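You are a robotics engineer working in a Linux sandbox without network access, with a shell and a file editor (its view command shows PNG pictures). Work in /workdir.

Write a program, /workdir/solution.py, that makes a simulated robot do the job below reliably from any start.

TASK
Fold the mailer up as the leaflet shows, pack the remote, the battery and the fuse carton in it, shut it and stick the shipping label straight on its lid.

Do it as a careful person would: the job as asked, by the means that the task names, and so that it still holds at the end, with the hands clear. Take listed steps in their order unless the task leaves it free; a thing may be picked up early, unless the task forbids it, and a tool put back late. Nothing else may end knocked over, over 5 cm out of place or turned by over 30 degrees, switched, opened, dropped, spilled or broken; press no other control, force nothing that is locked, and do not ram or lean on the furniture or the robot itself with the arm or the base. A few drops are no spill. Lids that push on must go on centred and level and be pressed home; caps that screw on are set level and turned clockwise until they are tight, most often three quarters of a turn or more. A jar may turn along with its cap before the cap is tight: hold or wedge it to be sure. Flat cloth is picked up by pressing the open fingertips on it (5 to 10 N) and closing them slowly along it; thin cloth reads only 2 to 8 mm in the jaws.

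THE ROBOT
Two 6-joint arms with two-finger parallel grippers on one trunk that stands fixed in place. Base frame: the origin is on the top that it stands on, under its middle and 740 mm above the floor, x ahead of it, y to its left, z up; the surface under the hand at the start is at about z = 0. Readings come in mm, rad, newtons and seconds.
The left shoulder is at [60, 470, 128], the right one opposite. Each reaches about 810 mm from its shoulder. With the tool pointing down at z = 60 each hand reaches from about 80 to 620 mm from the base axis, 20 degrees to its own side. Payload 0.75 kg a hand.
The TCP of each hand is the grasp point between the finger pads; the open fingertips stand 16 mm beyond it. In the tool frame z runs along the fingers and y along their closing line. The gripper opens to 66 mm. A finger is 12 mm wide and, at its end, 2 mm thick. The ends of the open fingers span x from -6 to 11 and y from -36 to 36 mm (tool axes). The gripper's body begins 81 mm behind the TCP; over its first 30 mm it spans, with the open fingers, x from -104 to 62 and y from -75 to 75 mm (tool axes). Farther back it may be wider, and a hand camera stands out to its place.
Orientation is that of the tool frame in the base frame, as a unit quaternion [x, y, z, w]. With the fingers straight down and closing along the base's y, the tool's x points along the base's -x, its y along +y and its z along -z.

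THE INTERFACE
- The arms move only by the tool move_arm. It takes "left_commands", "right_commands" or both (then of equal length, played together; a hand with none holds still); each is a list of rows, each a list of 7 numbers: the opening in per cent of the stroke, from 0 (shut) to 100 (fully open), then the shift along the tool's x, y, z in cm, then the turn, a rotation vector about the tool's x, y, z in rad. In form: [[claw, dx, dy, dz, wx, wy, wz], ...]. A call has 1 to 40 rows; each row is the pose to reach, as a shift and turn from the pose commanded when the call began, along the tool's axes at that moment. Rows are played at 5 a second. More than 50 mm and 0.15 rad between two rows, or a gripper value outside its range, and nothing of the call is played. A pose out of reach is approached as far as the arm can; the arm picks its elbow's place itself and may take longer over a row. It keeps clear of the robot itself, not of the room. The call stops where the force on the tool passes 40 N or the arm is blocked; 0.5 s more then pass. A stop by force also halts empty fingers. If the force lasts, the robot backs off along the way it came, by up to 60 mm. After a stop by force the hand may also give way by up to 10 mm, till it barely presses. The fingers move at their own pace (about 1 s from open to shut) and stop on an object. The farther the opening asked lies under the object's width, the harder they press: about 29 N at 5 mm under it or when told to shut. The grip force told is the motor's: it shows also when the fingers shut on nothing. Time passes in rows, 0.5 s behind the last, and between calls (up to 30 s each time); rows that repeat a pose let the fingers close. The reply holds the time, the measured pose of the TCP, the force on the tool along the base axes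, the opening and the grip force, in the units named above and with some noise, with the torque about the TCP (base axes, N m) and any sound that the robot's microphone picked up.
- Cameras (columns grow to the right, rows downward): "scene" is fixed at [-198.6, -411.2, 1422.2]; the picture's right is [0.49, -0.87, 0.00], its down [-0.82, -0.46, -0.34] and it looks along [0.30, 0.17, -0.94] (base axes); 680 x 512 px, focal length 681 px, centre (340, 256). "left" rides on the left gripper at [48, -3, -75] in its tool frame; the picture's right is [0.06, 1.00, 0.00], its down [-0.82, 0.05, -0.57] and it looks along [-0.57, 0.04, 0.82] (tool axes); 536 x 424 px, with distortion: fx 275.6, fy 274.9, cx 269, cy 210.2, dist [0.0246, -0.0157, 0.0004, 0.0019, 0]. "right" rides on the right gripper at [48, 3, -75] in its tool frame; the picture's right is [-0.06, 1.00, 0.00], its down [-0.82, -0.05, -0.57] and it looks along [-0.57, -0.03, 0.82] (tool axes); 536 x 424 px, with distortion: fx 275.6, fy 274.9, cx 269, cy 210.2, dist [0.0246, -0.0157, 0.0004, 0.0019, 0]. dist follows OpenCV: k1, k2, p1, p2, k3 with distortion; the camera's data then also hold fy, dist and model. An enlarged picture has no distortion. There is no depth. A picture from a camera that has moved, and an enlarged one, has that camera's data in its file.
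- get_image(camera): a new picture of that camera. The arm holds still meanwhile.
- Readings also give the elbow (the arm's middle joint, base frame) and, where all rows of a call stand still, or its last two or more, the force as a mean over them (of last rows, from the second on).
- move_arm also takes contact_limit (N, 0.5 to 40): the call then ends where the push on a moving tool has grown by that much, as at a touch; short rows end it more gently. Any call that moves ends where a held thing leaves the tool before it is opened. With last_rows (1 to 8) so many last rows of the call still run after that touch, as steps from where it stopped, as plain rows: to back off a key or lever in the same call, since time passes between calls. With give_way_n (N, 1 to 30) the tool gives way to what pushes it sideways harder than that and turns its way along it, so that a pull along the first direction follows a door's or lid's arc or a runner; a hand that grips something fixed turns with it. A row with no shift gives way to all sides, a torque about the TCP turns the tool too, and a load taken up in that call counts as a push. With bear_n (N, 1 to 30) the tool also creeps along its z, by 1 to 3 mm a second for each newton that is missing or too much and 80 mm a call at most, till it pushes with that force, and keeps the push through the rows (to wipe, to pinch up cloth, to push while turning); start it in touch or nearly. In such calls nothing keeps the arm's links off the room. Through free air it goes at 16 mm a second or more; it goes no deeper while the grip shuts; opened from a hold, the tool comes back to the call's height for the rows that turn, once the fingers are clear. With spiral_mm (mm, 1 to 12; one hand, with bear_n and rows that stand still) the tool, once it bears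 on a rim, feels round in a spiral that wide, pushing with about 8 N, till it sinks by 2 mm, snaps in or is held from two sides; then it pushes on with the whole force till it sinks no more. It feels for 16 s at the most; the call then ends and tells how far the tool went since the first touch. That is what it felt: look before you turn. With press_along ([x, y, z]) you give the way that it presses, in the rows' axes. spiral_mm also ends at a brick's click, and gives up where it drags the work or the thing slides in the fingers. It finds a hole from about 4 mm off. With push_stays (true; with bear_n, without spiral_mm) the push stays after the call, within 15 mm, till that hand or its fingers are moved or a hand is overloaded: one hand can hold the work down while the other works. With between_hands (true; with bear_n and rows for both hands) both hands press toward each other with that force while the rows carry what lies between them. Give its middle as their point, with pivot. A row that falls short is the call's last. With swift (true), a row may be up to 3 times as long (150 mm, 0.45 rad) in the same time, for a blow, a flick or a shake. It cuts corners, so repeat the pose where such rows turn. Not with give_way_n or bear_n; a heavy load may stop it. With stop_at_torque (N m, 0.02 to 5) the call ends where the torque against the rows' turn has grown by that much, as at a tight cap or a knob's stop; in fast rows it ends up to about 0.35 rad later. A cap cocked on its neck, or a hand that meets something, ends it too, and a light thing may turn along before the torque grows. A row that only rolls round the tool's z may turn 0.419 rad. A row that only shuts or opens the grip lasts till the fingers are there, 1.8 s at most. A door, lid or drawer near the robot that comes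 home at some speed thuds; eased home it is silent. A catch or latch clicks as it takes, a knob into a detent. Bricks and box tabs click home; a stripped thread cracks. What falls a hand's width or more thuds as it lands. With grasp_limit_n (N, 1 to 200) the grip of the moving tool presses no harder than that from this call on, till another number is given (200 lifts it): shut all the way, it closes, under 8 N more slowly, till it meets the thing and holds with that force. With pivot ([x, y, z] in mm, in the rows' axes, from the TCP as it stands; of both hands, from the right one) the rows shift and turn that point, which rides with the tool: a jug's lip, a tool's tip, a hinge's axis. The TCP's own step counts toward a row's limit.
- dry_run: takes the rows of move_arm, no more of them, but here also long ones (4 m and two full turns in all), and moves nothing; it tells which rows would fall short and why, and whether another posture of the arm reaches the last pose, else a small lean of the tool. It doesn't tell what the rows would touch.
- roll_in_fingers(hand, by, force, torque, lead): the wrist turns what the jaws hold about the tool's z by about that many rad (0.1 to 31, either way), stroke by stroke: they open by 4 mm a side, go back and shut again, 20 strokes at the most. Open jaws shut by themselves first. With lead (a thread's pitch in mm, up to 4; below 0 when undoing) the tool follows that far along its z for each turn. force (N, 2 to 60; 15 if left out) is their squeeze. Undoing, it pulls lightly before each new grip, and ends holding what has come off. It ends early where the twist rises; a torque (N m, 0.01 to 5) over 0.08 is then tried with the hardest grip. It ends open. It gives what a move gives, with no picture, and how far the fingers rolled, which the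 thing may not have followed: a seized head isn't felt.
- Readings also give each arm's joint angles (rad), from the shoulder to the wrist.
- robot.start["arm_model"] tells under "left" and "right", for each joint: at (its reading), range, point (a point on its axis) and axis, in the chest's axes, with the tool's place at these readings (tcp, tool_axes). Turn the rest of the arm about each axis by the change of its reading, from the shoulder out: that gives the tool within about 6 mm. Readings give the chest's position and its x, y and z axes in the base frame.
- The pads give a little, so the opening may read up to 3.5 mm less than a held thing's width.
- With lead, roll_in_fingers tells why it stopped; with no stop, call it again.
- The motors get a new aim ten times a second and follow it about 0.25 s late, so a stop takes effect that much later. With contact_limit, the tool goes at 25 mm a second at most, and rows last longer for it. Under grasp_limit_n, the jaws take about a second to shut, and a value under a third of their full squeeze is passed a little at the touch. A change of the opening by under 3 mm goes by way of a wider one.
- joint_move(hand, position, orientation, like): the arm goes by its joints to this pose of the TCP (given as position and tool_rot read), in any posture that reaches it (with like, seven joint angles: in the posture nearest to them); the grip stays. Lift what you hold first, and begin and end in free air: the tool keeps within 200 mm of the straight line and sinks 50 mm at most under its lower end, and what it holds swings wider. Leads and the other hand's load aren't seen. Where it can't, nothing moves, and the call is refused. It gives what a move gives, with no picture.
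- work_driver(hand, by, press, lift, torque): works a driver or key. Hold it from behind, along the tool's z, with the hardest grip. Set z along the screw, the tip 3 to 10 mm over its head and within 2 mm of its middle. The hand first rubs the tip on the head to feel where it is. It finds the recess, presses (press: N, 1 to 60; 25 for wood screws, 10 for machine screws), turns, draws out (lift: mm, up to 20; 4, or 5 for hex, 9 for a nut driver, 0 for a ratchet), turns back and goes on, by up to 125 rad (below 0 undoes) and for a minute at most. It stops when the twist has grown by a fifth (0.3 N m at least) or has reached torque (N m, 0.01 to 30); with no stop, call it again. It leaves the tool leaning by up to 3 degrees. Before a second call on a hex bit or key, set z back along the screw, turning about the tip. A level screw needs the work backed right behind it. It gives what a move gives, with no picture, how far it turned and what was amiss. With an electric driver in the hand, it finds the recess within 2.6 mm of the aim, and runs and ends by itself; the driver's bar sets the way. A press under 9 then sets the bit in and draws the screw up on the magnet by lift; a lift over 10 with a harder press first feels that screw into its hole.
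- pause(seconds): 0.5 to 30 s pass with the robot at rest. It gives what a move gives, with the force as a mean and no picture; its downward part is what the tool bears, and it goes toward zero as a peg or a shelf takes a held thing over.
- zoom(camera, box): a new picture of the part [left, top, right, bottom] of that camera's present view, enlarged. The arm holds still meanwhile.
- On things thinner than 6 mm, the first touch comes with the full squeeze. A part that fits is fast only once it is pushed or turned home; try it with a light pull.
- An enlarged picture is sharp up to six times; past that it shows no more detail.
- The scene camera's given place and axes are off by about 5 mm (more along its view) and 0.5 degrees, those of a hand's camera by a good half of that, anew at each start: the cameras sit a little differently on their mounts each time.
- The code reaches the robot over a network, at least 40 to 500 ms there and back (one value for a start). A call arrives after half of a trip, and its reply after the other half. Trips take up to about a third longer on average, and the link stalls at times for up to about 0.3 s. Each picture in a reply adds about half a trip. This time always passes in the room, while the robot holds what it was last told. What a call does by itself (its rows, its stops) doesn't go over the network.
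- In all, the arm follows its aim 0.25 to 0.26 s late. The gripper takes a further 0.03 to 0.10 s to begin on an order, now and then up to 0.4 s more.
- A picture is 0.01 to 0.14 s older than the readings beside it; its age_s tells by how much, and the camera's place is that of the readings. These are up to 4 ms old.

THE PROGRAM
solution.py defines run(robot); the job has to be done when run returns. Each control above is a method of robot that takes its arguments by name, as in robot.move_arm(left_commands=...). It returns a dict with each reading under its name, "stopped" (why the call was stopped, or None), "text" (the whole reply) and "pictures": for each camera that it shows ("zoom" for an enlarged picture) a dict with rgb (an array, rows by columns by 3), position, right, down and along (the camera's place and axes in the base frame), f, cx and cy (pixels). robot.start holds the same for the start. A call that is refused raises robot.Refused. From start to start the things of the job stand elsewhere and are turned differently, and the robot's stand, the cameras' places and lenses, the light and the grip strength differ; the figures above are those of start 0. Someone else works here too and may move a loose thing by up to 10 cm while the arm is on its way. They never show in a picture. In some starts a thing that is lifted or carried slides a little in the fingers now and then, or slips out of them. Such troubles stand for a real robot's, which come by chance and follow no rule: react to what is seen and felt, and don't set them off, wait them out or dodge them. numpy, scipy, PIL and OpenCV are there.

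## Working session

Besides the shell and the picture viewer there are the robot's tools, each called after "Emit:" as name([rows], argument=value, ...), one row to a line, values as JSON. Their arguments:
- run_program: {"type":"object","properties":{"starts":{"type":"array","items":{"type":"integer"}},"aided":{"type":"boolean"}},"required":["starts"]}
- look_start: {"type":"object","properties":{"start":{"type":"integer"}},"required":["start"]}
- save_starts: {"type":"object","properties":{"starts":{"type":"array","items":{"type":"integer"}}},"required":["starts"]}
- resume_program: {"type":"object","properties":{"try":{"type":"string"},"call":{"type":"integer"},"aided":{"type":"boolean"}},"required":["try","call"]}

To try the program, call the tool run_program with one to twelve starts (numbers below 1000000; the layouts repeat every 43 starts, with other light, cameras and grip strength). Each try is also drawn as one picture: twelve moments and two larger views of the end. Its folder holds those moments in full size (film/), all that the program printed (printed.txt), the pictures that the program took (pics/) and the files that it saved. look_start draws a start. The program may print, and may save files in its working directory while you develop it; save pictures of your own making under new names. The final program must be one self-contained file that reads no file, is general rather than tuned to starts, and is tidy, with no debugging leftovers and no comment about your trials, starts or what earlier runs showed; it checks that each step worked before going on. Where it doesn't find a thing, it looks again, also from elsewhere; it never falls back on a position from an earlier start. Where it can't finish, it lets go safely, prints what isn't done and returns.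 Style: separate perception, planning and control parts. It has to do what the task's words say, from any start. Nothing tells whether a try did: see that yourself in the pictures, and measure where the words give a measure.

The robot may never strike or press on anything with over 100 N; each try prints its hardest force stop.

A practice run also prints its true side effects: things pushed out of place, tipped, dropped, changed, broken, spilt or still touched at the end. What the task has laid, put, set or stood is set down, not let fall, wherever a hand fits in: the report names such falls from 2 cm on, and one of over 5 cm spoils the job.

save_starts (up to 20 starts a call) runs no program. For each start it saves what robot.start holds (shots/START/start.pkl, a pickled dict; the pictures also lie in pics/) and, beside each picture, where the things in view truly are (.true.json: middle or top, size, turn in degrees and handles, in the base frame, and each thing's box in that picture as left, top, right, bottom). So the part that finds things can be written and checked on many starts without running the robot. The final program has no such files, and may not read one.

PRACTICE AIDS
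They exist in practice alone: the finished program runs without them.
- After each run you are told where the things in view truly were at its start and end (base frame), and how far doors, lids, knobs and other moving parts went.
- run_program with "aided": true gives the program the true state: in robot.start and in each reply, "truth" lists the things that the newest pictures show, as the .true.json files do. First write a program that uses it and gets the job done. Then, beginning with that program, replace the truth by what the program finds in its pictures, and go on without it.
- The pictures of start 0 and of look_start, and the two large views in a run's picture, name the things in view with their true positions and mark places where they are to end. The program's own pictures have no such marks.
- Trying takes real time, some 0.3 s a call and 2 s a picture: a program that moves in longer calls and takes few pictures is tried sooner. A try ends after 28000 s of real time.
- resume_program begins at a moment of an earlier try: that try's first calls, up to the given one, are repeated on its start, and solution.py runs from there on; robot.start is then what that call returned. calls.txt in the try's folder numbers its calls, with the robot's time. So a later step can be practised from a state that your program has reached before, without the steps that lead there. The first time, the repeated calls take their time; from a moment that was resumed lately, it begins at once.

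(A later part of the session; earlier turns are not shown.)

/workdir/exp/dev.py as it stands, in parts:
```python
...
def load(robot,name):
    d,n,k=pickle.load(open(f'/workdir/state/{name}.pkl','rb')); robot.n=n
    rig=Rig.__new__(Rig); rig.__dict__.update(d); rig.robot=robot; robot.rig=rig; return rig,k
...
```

View /tmp/a.png

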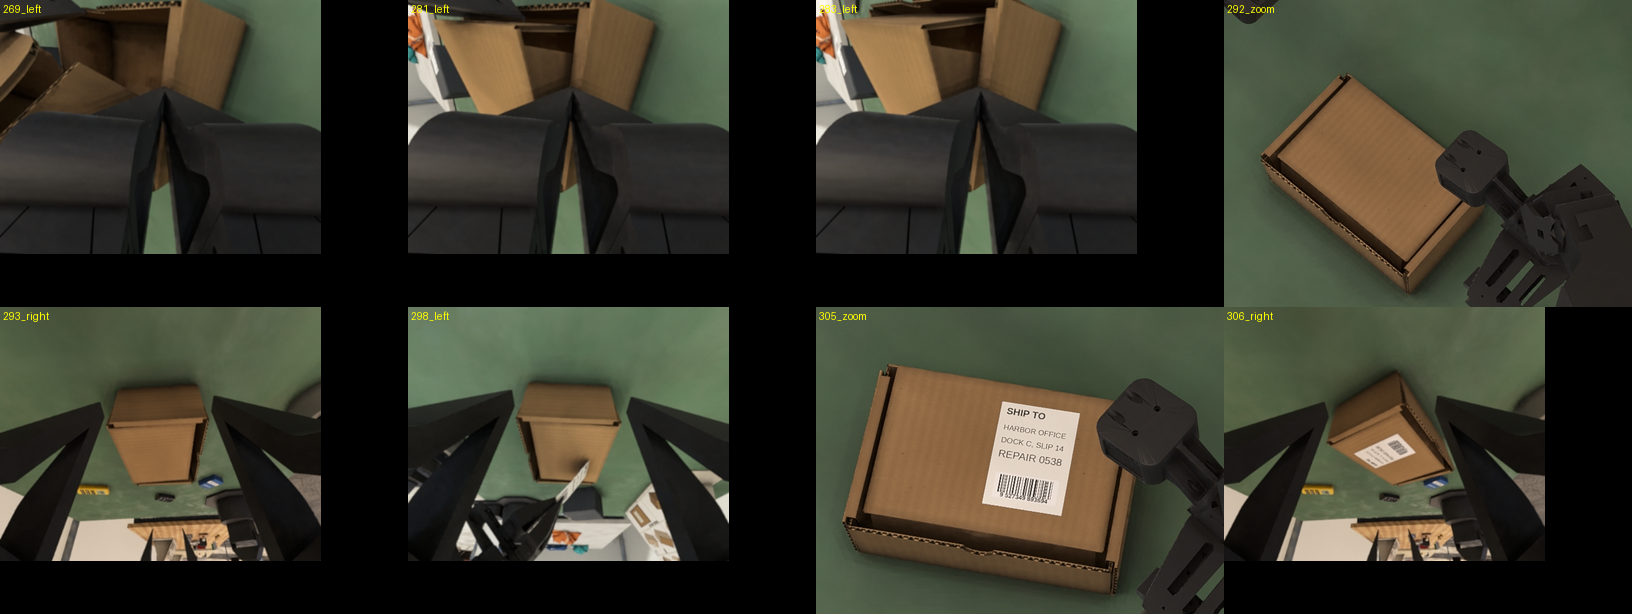

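```bash
cd /workdir
cp -r exp /tmp/exp_backup; cat src/20_perception.py; python3 - <<'E'
import json,glob
for s in (22,5):
  seen=set()
  for f in glob.glob(f'/workdir/shots/{s}/pics/*.true.json'):
    d=json.load(open(f))
    for t in (d if isinstance(d,list) else d.get('things',d)):
        if 'mailer ' not in t['name'] and t['name'] not in seen: print(t); seen.add(t['name'])
E
ls state
```

```text
# ======================================================================
# Perception
# ======================================================================
class View:
    """A picture with its lens and the frame (right, down, along) that it was taken from."""

    def __init__(self, picture, frame=None):
        self.rgb = picture['rgb']
        self.focal = vec(picture['f'], picture.get('fy', picture['f']))
        self.centre = vec(picture['cx'], picture['cy']) - 0.5
        self.dist = picture.get('dist')
        U, _, V = np.linalg.svd(np.c_[picture['right'], picture['down'], picture['along']])
        self.frame = frame or Frame(picture['position'], U @ V)
        self.smooth = cv2.GaussianBlur(self.rgb.astype('f4'), (0, 0), 0.7)
        red, green, blue = np.moveaxis(self.smooth, -1, 0)
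        self.redness = red - green
        self.hue = self.redness / (red + green + 10)
        self.warmth = (green - blue) / (green + blue + 10)

    def project(self, points, frame=None):
        X = (frame or self.frame).local(points)
        depth = np.maximum(X[..., 2], 1)
        x, y = X[..., 0] / depth, X[..., 1] / depth
        if self.dist is not None:
            k1, k2, p1, p2, _ = self.dist
            r = np.minimum(x * x + y * y, 2)
            gain, near = 1 + k1 * r + k2 * r * r, r < 2
            x, y = (x * gain + near * (2 * p1 * x * y + p2 * (r + 2 * x * x)),
                    y * gain + near * (p1 * (r + 2 * y * y) + 2 * p2 * x * y))
        return np.stack([x, y], -1) * self.focal + self.centre

    def card(self):
        return (self.hue > 0.05) & (self.warmth > 0.08) & (self.warmth < 0.4)

    def table(self):
        return self.hue < -0.06

    def from_above(self, image, grid):
        """The image's values at a grid of places; zero where these are out of view."""
        at = self.project(grid).astype('f4')
        return cv2.remap(image.astype('f4'), at[..., 0], at[..., 1], cv2.INTER_LINEAR)


def sample(image, at):
    return map_coordinates(image, [at[..., 1], at[..., 0]], order=1, cval=np.nan)


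def along_edges(outline, step, shortest=9):
    """Points spread along a closed outline, and the outline's direction at each."""
    points, directions = [], []
    for a, b in zip(outline, np.roll(outline, -1, 0)):
        length = np.linalg.norm(b - a)
        if length >= shortest:
            count = max(1, int(length / step))
            points += [a + (b - a) * (i + 0.5) / count for i in range(count)]
            directions += [(b - a) / length] * count
    return np.array(points), np.array(directions)


def edge_normals(view, points, directions, outward, frame=None):
    """Where edge points show in the picture, and the edge's outward normal there."""
    at = view.project(points, frame)
    t = view.project(points + directions, frame) - at
    normal = np.c_[t[:, 1], -t[:, 0]] / np.maximum(np.linalg.norm(t, axis=1), 1e-9)[:, None]
    return at, normal * np.sign(((view.project(points + outward, frame) - at) * normal).sum(1))[:, None]


def peaks(strength, offsets):
    """Each row's highest value and its place, found between the samples."""
    i = np.clip(strength.argmax(1), 1, len(offsets) - 2)
    a, b, c = (strength[np.arange(len(i)), i + k] for k in (-1, 0, 1))
    fine = np.clip((c - a) / np.maximum(2 * (2 * b - a - c), 1e-6), -0.5, 0.5)
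    return b, offsets[i] + fine * (offsets[1] - offsets[0])


def table_grid(step, z):
    x, y = np.meshgrid(np.arange(-250, 900, step), np.arange(-750, 750, step))
    return np.stack([x, y, np.full(x.shape, z)], -1).astype(float)


def search_blank(view):
    """The flat mailer's rough frame, and the share of it that shows as card."""
    step, half = 8, 42
    grid = table_grid(step, CARD)
    score = view.from_above(view.card().astype('f4') - view.table(), grid)
    best = (-np.inf,)
    for yaw in np.arange(0, 360, 4) * DEG:
        shape = np.zeros((2 * half + 1, 2 * half + 1), 'f4')
        cv2.fillPoly(shape, [np.round((BLANK @ rot_z(yaw)[:2, :2].T / step + half) * 16).astype('i4')], 1, shift=4)
        pattern = 2 * shape - cv2.dilate(shape, np.ones((7, 7)))
        match = cv2.filter2D(score, -1, pattern / np.abs(pattern).sum(), borderType=cv2.BORDER_CONSTANT)
        row, column = np.unravel_index(match.argmax(), match.shape)
        best = max(best, (match.max(), *grid[row, column, :2], yaw))
    return on_table(*best[1:]), best[0]


def blank_edges(view, mailer, reach, frame=None):
    """Points of the flat mailer's outline, where its edge shows near each, and the edge's normal."""
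    flat, ahead = along_edges(BLANK, 5)
    points = mailer(np.c_[flat, np.zeros(len(flat))])
    directions = np.c_[ahead, np.zeros(len(flat))] @ mailer.R.T
    outward = np.cross(directions, UP)
    points[:, 2] = CARD * ((((frame or view.frame).p - points) * outward).sum(1) < 0)
    at, normal = edge_normals(view, points, directions, outward, frame)
    offsets = np.arange(-reach - 3, reach + 3.1, 0.5)
    line = at[:, None] + offsets[None, :, None] * normal[:, None]
    redness, hue = sample(view.redness, line), sample(view.hue, line)
    drop = np.where((hue[:, :-12] > 0.04) & (hue[:, 12:] < -0.04), redness[:, 5:-7] - redness[:, 7:-5], 0)
    strength, offset = peaks(np.nan_to_num(drop), offsets[6:-6])
    found = strength > 2
    return points[found], (at + offset[:, None] * normal)[found], normal[found]


def fit_blank(view, mailer, reaches):
    """Moves the flat mailer's frame till its outline lies on the picture's edges."""
    for reach in reaches:
        points, seen, normal = blank_edges(view, mailer, reach)
        flat = mailer.local(points)

        def misfit(x):
            return ((view.project(on_table(x[0], x[1], x[2] / 200)(flat)) - seen) * normal).sum(1)

        if len(points) < 20:
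            return None
        x = least_squares(misfit, vec(*mailer.p[:2], mailer.yaw * 200), loss='cauchy', f_scale=reach / 5).x
        mailer = on_table(x[0], x[1], x[2] / 200)
    return mailer


def locate_camera(view, mailer, reaches=(40, 25, 15, 8, 4, 3)):
    """The camera's true frame, from the flat mailer's outline, and the weights of that frame's errors."""
    frame = view.frame
    for reach in reaches:
        points, seen, normal = blank_edges(view, mailer, reach, frame)
        if len(points) < 60:
            return None

        def moved(x):
            return Frame(frame.p + x[:3], rot(x[3:] / 300) @ frame.R)

        def misfit(x):
            return np.r_[((view.project(points, moved(x)) - seen) * normal).sum(1), x * 0.02]

        fit = least_squares(misfit, np.zeros(6), loss='cauchy', f_scale=max(reach / 6, 0.6), max_nfev=12)
        frame = moved(fit.x)
    if np.median(np.abs(fit.fun)) > 0.6:
        return None
    spread = np.linalg.inv(fit.jac.T @ fit.jac) + np.eye(6) * 0.3 ** 2
    return frame, np.linalg.cholesky(np.linalg.inv(spread)).T


def finger_outline(opening):
    """The edges of both fingers that the hand's camera sees against the ground, in the hand's frame."""
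    points, directions, outward = [], [], []
    for s in (1, -1):
        for start, ahead, out, steps in (((-5, 0, 0), (1, 0, 0), (0, -1, 1), np.arange(2, 8.1, 0.5)),
                                         ((-5, 0, 0), (-0.36, 0.114, -1), (-1, -1, 0), np.arange(2, 25, 2)),
                                         ((5, 1.5, 0), (0.27, 0.45, -1), (1, 0, 0), np.arange(2, 25, 2))):
            mirror = vec(1, s, 1)
            points += [(vec(*start) + (0, opening / 2, 0) + vec(*ahead) * k) * mirror for k in steps]
            directions += [vec(*ahead) * mirror] * len(steps)
            outward += [vec(*out) * mirror] * len(steps)
    return np.array(points), np.array(directions), np.array(outward)


def fit_mount(views, mount, opening):
    """The camera's frame in its hand's frame, from where the dark fingers show."""
    brightest = np.log(np.max([view.smooth[..., :2].sum(-1) for view in views], 0) + 30)
    points, directions, outward = finger_outline(opening)
    for reach in (28, 14, 6, 3):
        at, normal = edge_normals(views[0], points, directions, outward, mount)
        offsets = np.arange(-reach - 1, reach + 1.1, 0.5)
        level = sample(brightest if reach > 6 else np.exp(brightest), at[:, None] + offsets[None, :, None] * normal[:, None])
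        _, offset = peaks(np.nan_to_num(level[:, 4:] - level[:, :-4]), offsets[2:-2])

        def misfit(x):
            return ((views[0].project(points, mount.shifted(x)) - at) * normal).sum(1) - offset

        mount = mount.shifted(least_squares(misfit, np.zeros(3), loss='soft_l1', f_scale=reach / 6).x)
    return mount


class ArmModel:
    """Where a hand truly is for the angles that its motors read."""
    SPREAD = vec(15, 15, 15, 50, 40, 50, 6, 6, 6, 5, 5, 3, 5, 5, 5, 5)

    def __init__(self, hand, errors=np.zeros(16)):
        self.hand, self.errors = hand, errors
        tilt = rot(vec(*errors[9:11], 0) / 1000)
        self.stand = Frame(errors[6:9] + SHOULDER[hand] - tilt @ SHOULDER[hand], tilt)
        self.camera_turn = Frame(R=rot(errors[13:16] / 1000))

    def offsets(self, q):
        out = UPPER_ARM * np.sin(q[1] + CRANK) + FOREARM * np.sin(q[1] + q[2])
        sag = vec(0, self.errors[11] * (out - 400) / 100, 0, 0, self.errors[12] * np.sin(q[1] + q[2] + q[4]), 0)
        return (self.errors[:6] + sag) / 1000

    def frame(self, q):
        return self.stand @ forward(self.hand, q + self.offsets(q)) @ Frame(TIP)

    def angles(self, frame):
        q = inverse(self.hand, self.stand.inverse() @ frame @ Frame(-TIP))
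        return q - self.offsets(q - self.offsets(q))


def fit_arms(sightings, mounts):
    """Both arms' errors, and the shift of the mailer, that explain where the cameras were found to be."""
    def unpack(x):
        return {'left': ArmModel('left', x[:16]), 'right': ArmModel('right', x[16:32])}, on_table(x[32], x[33], x[34] / 1000)

    def misfit(x):
        models, shift = unpack(x)
        rows = [x / np.r_[ArmModel.SPREAD, ArmModel.SPREAD, 20, 20, 20]]
        for hand, q, found, weights in sightings:
            expected, found = models[hand].frame(q) @ models[hand].camera_turn @ mounts[hand], shift @ found
            rows.append(weights @ np.r_[expected.p - found.p, 300 * cv2.Rodrigues(expected.R @ found.R.T)[0].ravel()])
        return np.concatenate(rows)

    fit = least_squares(misfit, np.zeros(35), max_nfev=8, x_scale=100)
    fit = least_squares(misfit, fit.x, loss='soft_l1', f_scale=3, max_nfev=4)
    return (*unpack(fit.x), np.sqrt(np.mean(fit.fun ** 2)))


{'name': 'mailer', 'centre': [288.0, 51.0, 2.0], 'size': [196.0, 118.0, 3.0], 'yaw': -89.0, 'tilt': 0, 'foot_top_z': [0.0, 3.0], 'box': [260, 214, 354, 294]}
{'name': 'remote', 'centre': [536.0, 276.0, 8.0], 'size': [48.0, 100.0, 16.0], 'yaw': 75.0, 'tilt': 0, 'foot_top_z': [0.0, 17.0], 'box': [269, 116, 308, 150]}
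{'name': 'battery', 'centre': [314.0, 396.0, 8.0], 'size': [40.0, 66.0, 16.0], 'yaw': -126.0, 'tilt': 0, 'foot_top_z': [0.0, 16.0], 'box': [185, 163, 215, 186]}
{'name': 'fuse carton', 'centre': [160.0, 280.0, 8.0], 'size': [42.0, 60.0, 16.0], 'yaw': -49.0, 'tilt': 0, 'foot_top_z': [0.0, 16.0], 'box': [188, 232, 208, 259]}
{'name': 'shipping label', 'centre': [275.0, -359.0, 75.0], 'size': [58.0, 80.0, 0.0], 'yaw': -71.0, 'tilt': 0, 'foot_top_z': [75.0, 76.0], 'box': [461, 326, 477, 367]}
{'name': 'mailer', 'centre': [178.0, -126.0, 2.0], 'size': [196.0, 118.0, 3.0], 'yaw': 152.0, 'tilt': 0, 'foot_top_z': [0.0, 3.0], 'box': [338, 163, 417, 233]}
{'name': 'remote', 'centre': [367.0, -450.0, 8.0], 'size': [48.0, 100.0, 16.0], 'yaw': 20.0, 'tilt': 0, 'foot_top_z': [0.0, 17.0], 'box': [271, 66, 302, 105]}
{'name': 'battery', 'centre': [232.0, -427.0, 8.0], 'size': [40.0, 66.0, 16.0], 'yaw': -34.0, 'tilt': 0, 'foot_top_z': [0.0, 16.0], 'box': [326, 75, 351, 103]}
{'name': 'fuse carton', 'centre': [633.0, -272.0, 8.0], 'size': [42.0, 60.0, 16.0], 'yaw': 61.0, 'tilt': 0, 'foot_top_z': [0.0, 16.0], 'box': [173, 147, 202, 172]}
{'name': 'shipping label', 'centre': [38.0, 272.0, 75.0], 'size': [58.0, 80.0, 0.0], 'yaw': 166.0, 'tilt': 0, 'foot_top_z': [75.0, 76.0], 'box': [440, 329, 469, 368]}
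alone65.pkl
box65.pkl
cal108.pkl
cal22.pkl
cal65.pkl
e4.pkl
e8_108.pkl
e8_22.pkl
e8_65.pkl
ears108.pkl
ears22.pkl
ears65.pkl
front108.pkl
front22.pkl
front65.pkl
half65.pkl
packed65.pkl
pre65.pkl
shut65.pkl
walls108.pkl
walls22.pkl
walls65.pkl
wings65.pkl
```

```bash
cd /workdir && ls -la . src exp tools && wc -l src/*.py exp/*.py
```

```text
.:
total 108
drwxr-xr-x 11 agent agent  4096 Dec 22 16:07 .
drwxr-xr-x 22 root  root   4096 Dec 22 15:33 ..
drwxr-xr-x  2 agent agent  4096 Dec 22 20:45 __pycache__
drwxr-xr-x  2 agent agent  4096 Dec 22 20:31 exp
-rwxr-xr-x  1 agent agent   167 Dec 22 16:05 mk.sh
drwxr-xr-x  2 agent agent  4096 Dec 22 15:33 pics
drwxr-xr-x 55 agent agent  4096 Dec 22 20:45 runs
drwxr-xr-x 48 agent agent  4096 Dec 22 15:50 shots
-rw-r--r--  1 agent agent 52556 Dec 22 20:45 solution.py
drwxr-xr-x  2 agent agent  4096 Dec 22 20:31 src
drwxr-xr-x  3 agent agent  4096 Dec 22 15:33 start0
drwxr-xr-x  2 agent agent  4096 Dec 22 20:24 state
drwxr-xr-x  2 agent agent  4096 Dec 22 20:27 tools

exp:
total 108
drwxr-xr-x  2 agent agent 4096 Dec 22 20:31 .
drwxr-xr-x 11 agent agent 4096 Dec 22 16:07 ..
-rw-r--r--  1 agent agent 3711 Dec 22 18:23 b0.py
-rw-r--r--  1 agent agent 3469 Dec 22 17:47 b1.py
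-rw-r--r--  1 agent agent 3258 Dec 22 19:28 b2.py
-rw-r--r--  1 agent agent 6682 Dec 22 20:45 b3.py
-rw-r--r--  1 agent agent 8669 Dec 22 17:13 dev.py
-rw-r--r--  1 agent agent 1449 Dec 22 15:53 e1.py
-rw-r--r--  1 agent agent 1869 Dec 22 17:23 e10.py
-rw-r--r--  1 agent agent 4814 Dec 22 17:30 e11.py
-rw-r--r--  1 agent agent 1197 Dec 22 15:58 e2.py
-rw-r--r--  1 agent agent 1248 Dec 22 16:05 e3.py
-rw-r--r--  1 agent agent 1129 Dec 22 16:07 e4.py
-rw-r--r--  1 agent agent 3019 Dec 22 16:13 e5.py
-rw-r--r--  1 agent agent 1565 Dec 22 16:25 e6.py
-rw-r--r--  1 agent agent 1355 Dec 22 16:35 e7.py
-rw-r--r--  1 agent agent 2583 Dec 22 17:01 e8.py
-rw-r--r--  1 agent agent  850 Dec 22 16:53 e9.py
-rw-r--r--  1 agent agent 1001 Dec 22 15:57 kin.py
-rw-r--r--  1 agent agent 2222 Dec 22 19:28 lab0.py
-rw-r--r--  1 agent agent 3212 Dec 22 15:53 lib0.py
-rw-r--r--  1 agent agent  202 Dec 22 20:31 m.py
-rw-r--r--  1 agent agent 2685 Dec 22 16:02 vis0.py

src:
total 40
drwxr-xr-x  2 agent agent  4096 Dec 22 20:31 .
drwxr-xr-x 11 agent agent  4096 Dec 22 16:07 ..
-rw-r--r--  1 agent agent  6492 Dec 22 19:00 10_geometry.py
-rw-r--r--  1 agent agent 10524 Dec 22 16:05 20_perception.py
-rw-r--r--  1 agent agent  2360 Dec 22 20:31 30_planning.py
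-rw-r--r--  1 agent agent  7189 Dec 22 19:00 40_control.py

tools:
total 32
drwxr-xr-x  2 agent agent 4096 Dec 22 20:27 .
drwxr-xr-x 11 agent agent 4096 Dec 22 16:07 ..
-rw-r--r--  1 agent agent 2796 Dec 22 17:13 dry.py
-rw-r--r--  1 agent agent 1288 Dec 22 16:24 fitk.py
-rw-r--r--  1 agent agent 1327 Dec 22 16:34 fitp.py
-rwxr-xr-x  1 agent agent  162 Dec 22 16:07 last.sh
-rwxr-xr-x  1 agent agent  229 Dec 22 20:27 lid.sh
-rwxr-xr-x  1 agent agent  683 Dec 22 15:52 mont.py
  173 src/10_geometry.py
  223 src/20_perception.py
   54 src/30_planning.py
  148 src/40_control.py
   62 exp/b0.py
   45 exp/b1.py
   37 exp/b2.py
   71 exp/b3.py
  140 exp/dev.py
   24 exp/e1.py
   29 exp/e10.py
   80 exp/e11.py
   23 exp/e2.py
   21 exp/e3.py
   20 exp/e4.py
   44 exp/e5.py
   30 exp/e6.py
   18 exp/e7.py
   44 exp/e8.py
   12 exp/e9.py
   16 exp/kin.py
   34 exp/lab0.py
   60 exp/lib0.py
    3 exp/m.py
   36 exp/vis0.py
 1447 total
```

```bash
cd /workdir && cat src/00*.py src/10_geometry.py src/30_planning.py
```

```text
"""Folds a roll-end mailer, packs it, shuts it and labels it, with two arms."""
import re

import cv2
import numpy as np
from scipy.ndimage import map_coordinates
from scipy.optimize import least_squares
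from scipy.spatial import ConvexHull
from scipy.spatial.transform import Rotation

# ======================================================================
# Geometry: rotations, the arms and the die line of the mailer
# ======================================================================
HANDS = ('left', 'right')
OTHER = {'left': 'right', 'right': 'left'}
DEG = np.pi / 180


def vec(*values):
    return np.array(values, float)


UP = vec(0, 0, 1)


def unit(v):
    v = np.asarray(v, float)
    return v / np.linalg.norm(v)


def wrap(angle):
    return (angle + np.pi) % (2 * np.pi) - np.pi


def rot(v):
    return cv2.Rodrigues(np.array(v, float))[0]


def rot_vector(R):
    return Rotation.from_matrix(R).as_rotvec()


def rot_x(a):
    c, s = np.cos(a), np.sin(a)
    return np.array([[1, 0, 0], [0, c, -s], [0, s, c]])


def rot_y(a):
    c, s = np.cos(a), np.sin(a)
    return np.array([[c, 0, s], [0, 1, 0], [-s, 0, c]])


def rot_z(a):
    c, s = np.cos(a), np.sin(a)
    return np.array([[c, -s, 0], [s, c, 0], [0, 0, 1]])


class Frame:
    """A place (mm) and three axes."""

    def __init__(self, p=(0, 0, 0), R=np.eye(3)):
        self.p, self.R = np.array(p, float), R

    def __matmul__(self, other):
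        return Frame(self.p + self.R @ other.p, self.R @ other.R)

    def __call__(self, points):
        return np.asarray(points, float) @ self.R.T + self.p

    def local(self, points):
        return (np.asarray(points, float) - self.p) @ self.R

    def inverse(self):
        return Frame(-self.p @ self.R, self.R.T)

    def shifted(self, by):
        return Frame(self.p + by, self.R)

    def toward(self, other, share):
        turn = rot_vector(self.R.T @ other.R)
        return Frame(self.p + (other.p - self.p) * share, self.R @ rot(turn * share))

    @property
    def yaw(self):
        return np.arctan2(self.R[1, 0], self.R[0, 0])


def on_table(x, y, yaw, z=0):
    return Frame((x, y, z), rot_z(yaw))


# ---- The arms. A hand's frame has the tool's axes and lies between the ends of the fingers.
SHOULDER = {'left': vec(60, 470, 128), 'right': vec(60, -470, 128)}
JOINT_SIGNS = {'left': vec(-1, 1, 1, -1, 1, -1), 'right': np.ones(6)}
UPPER_ARM, CRANK, FOREARM, WRIST_TO_TCP = 305.9, 0.1959, 300.0, 199.7
TIP = vec(3, 0, 16)
STROKE = 66.0


def forward(hand, q):
    """The TCP's frame for six joint angles."""
    waist = rot_z(q[0])
    forearm = waist @ rot_y(q[1] + q[2])
    wrist = SHOULDER[hand] + waist @ rot_y(q[1] + CRANK)[:, 2] * UPPER_ARM + forearm[:, 2] * FOREARM
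    R = forearm @ rot_z(q[3]) @ rot_y(q[4]) @ rot_z(q[5])
    return Frame(wrist + R[:, 2] * WRIST_TO_TCP, R)


def inverse(hand, tcp):
    """The joint angles, elbow up, for a frame of the TCP."""
    wrist = tcp.p - tcp.R[:, 2] * WRIST_TO_TCP - SHOULDER[hand]
    waist, out = np.arctan2(wrist[1], wrist[0]), np.hypot(wrist[0], wrist[1])
    bend = np.arccos(np.clip((wrist @ wrist - UPPER_ARM ** 2 - FOREARM ** 2) / (2 * UPPER_ARM * FOREARM), -1, 1))
    lean = np.arctan2(out, wrist[2]) - np.arctan2(FOREARM * np.sin(bend), UPPER_ARM + FOREARM * np.cos(bend))
    M = (rot_z(waist) @ rot_y(lean + bend)).T @ tcp.R
    return vec(waist, lean - CRANK, bend + CRANK, np.arctan2(M[1, 2], M[0, 2]),
               np.arccos(np.clip(M[2, 2], -1, 1)), np.arctan2(M[2, 1], -M[2, 0]))


# ---- The mailer. Its frame lies on the table under the floor's middle: u to its right, v toward the lid.
CARD = 3.0


def both_halves(half):
    return half + [(-u, v) for u, v in reversed(half) if u]


def die_line():
    """Each panel as (parent, point on its crease, the crease's axis, outline), all as it lies flat."""
    notch = [(0, -119), (5.5, -120.5), (9.5, -124.5), (11, -130)]
    panels = {
        'floor': (None, (0, 0), (1, 0), both_halves([(98.3, -59), (98.3, 59)])),
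        'front': ('floor', (0, -59), (-1, 0), both_halves(notch + [(95, -130), (95, -59)])),
        'back': ('floor', (0, 59), (1, 0), both_halves([(95, 59), (95, 130)])),
        'lid': ('back', (0, 130), (1, 0), both_halves([(87.2, 130), (87.2, 244.5)])),
        'tuck': ('lid', (0, 244.5), (1, 0),
                 both_halves([(82.2, 244.5), (82.3, 286), (81, 294.8), (76.2, 302.4), (69, 307.5), (60, 309.3)])),
    }
    ear = [(95, 62.6), (145.8, 62.6), (149.6, 66.5), (149.6, 112), (124.8, 125.7), (95, 127.6)]
    wing = [(87.2, 133), (97, 134.3), (107, 138.2), (117.3, 144.7), (128.4, 154.7), (138.7, 166.8),
            (148.7, 181.4), (148.7, 216), (87.2, 238.2)]
    for s in (1, -1):
        for name, parent, u, outline in (
                ('outer', 'floor', 98.3, [(98.3, -60.3), (169.4, -60.3), (169.4, 60.3), (98.3, 60.3)]),
                ('rim', ('outer', s), 169.4, [(169.4, -55.9), (176.2, -55.9), (176.2, 55.9), (169.4, 55.9)]),
                ('inner', ('rim', s), 176.2, [(176.2, -55.9), (244.8, -53), (244.8, 53), (176.2, 55.9)]),
                ('back ear', 'back', 95, ear),
                ('front ear', 'front', 95, [(a, -b) for a, b in reversed(ear)]),
                ('wing', 'lid', 87.2, wing)):
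            panels[name, s] = (parent, (s * u, 0), (0, -s), [(s * a, b) for a, b in outline[::s]])
    return panels


PANELS = die_line()
BLANK = np.array(both_halves([
    (0, -119), (5.5, -120.5), (9.5, -124.5), (11, -130), (95, -130), (95, -127.6), (124.8, -125.7), (149.6, -112),
    (149.6, -66.5), (145.8, -62.6), (145.8, -60.3), (169.4, -60.3), (170, -55.9), (244.8, -53), (244.8, -42.8),
    (247.9, -40.4), (247.9, -21.8), (244.8, -19.3), (244.8, 19.3), (247.9, 21.8), (247.9, 40.4), (244.8, 42.8),
    (244.8, 53), (170, 55.9), (169.4, 60.3), (145.8, 60.3), (145.8, 62.6), (149.6, 66.5), (149.6, 112),
    (124.8, 125.7), (95, 127.6), (97, 134.3), (107, 138.2), (117.3, 144.7), (128.4, 154.7), (138.7, 166.8),
    (148.7, 181.4), (148.7, 216), (87.2, 238.2), (87.2, 244.5), (82.2, 244.5), (82.3, 286), (81, 294.8),
    (76.2, 302.4), (69, 307.5), (60, 309.3)]))


def panel_frames(angles):
    """What carries each panel from where it lies flat to where the creases' angles (degrees) put it."""
    frames = {None: Frame()}
    for name, (parent, point, axis, _) in PANELS.items():
        R, p = rot(vec(*axis, 0) * angles.get(name, 0) * DEG), vec(*point, CARD / 2)
        frames[name] = frames[parent] @ Frame(p - R @ p, R)
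    return frames


# ======================================================================
# Planning
# ======================================================================
JOINT_LOW, JOINT_HIGH = vec(-3.0, -1.75, 0.3, -3.0, 0.25, -3.0), vec(3.0, 1.17, 3.0, 3.0, 2.15, 3.0)
DOWN = np.diag([1., -1, -1])


def hand_axes(lean, camera):
    """The axes of a hand that leans toward (x, y) by so many degrees, with its camera on the side of this bearing."""
    return rot(vec(-lean[1], lean[0], 0) * DEG) @ rot_z(camera * DEG) @ DOWN


class Solid:
    """A convex body, as its faces and as points along its edges."""

    def __init__(self, corners, step=14):
        hull = ConvexHull(corners)
        self.faces = np.unique(hull.equations.round(4), axis=0)
        edges = {tuple(sorted(pair)) for face in hull.simplices for pair in zip(face, np.roll(face, 1))}
        self.points = np.unique(np.concatenate([
            np.linspace(a, b, int(np.linalg.norm(b - a) / step) + 2) for a, b in hull.points[list(edges), :]]).round(2), axis=0)

    def gap(self, points):
        return (points @ self.faces[:, :3].T + self.faces[:, 3]).max(1).min()


def corners(xs, ys, zs):
    return [(x, y, z) for x in xs for y in ys for z in zs]


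FINGER = np.array(corners((-5, 5), (0, 1.5), [0]) + corners((-25, 20), (6, 27), [-55])
                  + corners((-31, 25), (8, 27), [-69]) + corners((-21, 15), (10, 27), [-90]))
FINGERS = {s: Solid(FINGER * (1, s, 1)) for s in (1, -1)}
GRIPPER = [Solid(corners((-21, 15), (-75, 75), (-114, -90))), Solid(corners((-33, 33), (-33, 33), (-235, -114))),
           Solid(corners((15, 59), (-23, 23), (-130, -85))), Solid(corners((-107, 0), (-21, 21), (-155, -115)))]


def hand_parts(frame, opening):
    return ([(frame, solid) for solid in GRIPPER]
            + [(frame @ Frame((0, s * opening / 2, 0)), solid) for s, solid in FINGERS.items()])


def gap_between(parts, others):
    """About how far two sets of placed solids are apart; below zero where they overlap."""
    gaps = []
    for some, rest in ((parts, others), (others, parts)):
        points = np.concatenate([frame(solid.points) for frame, solid in some])
        gaps += [solid.gap(frame.local(points)) for frame, solid in rest]
    return min(gaps)


PANEL_SOLIDS = {name: Solid([(u, v, z) for u, v in panel[3] for z in (0, CARD)], 8) for name, panel in PANELS.items()}

cat: 'src/00*.py': No such file or directory
```

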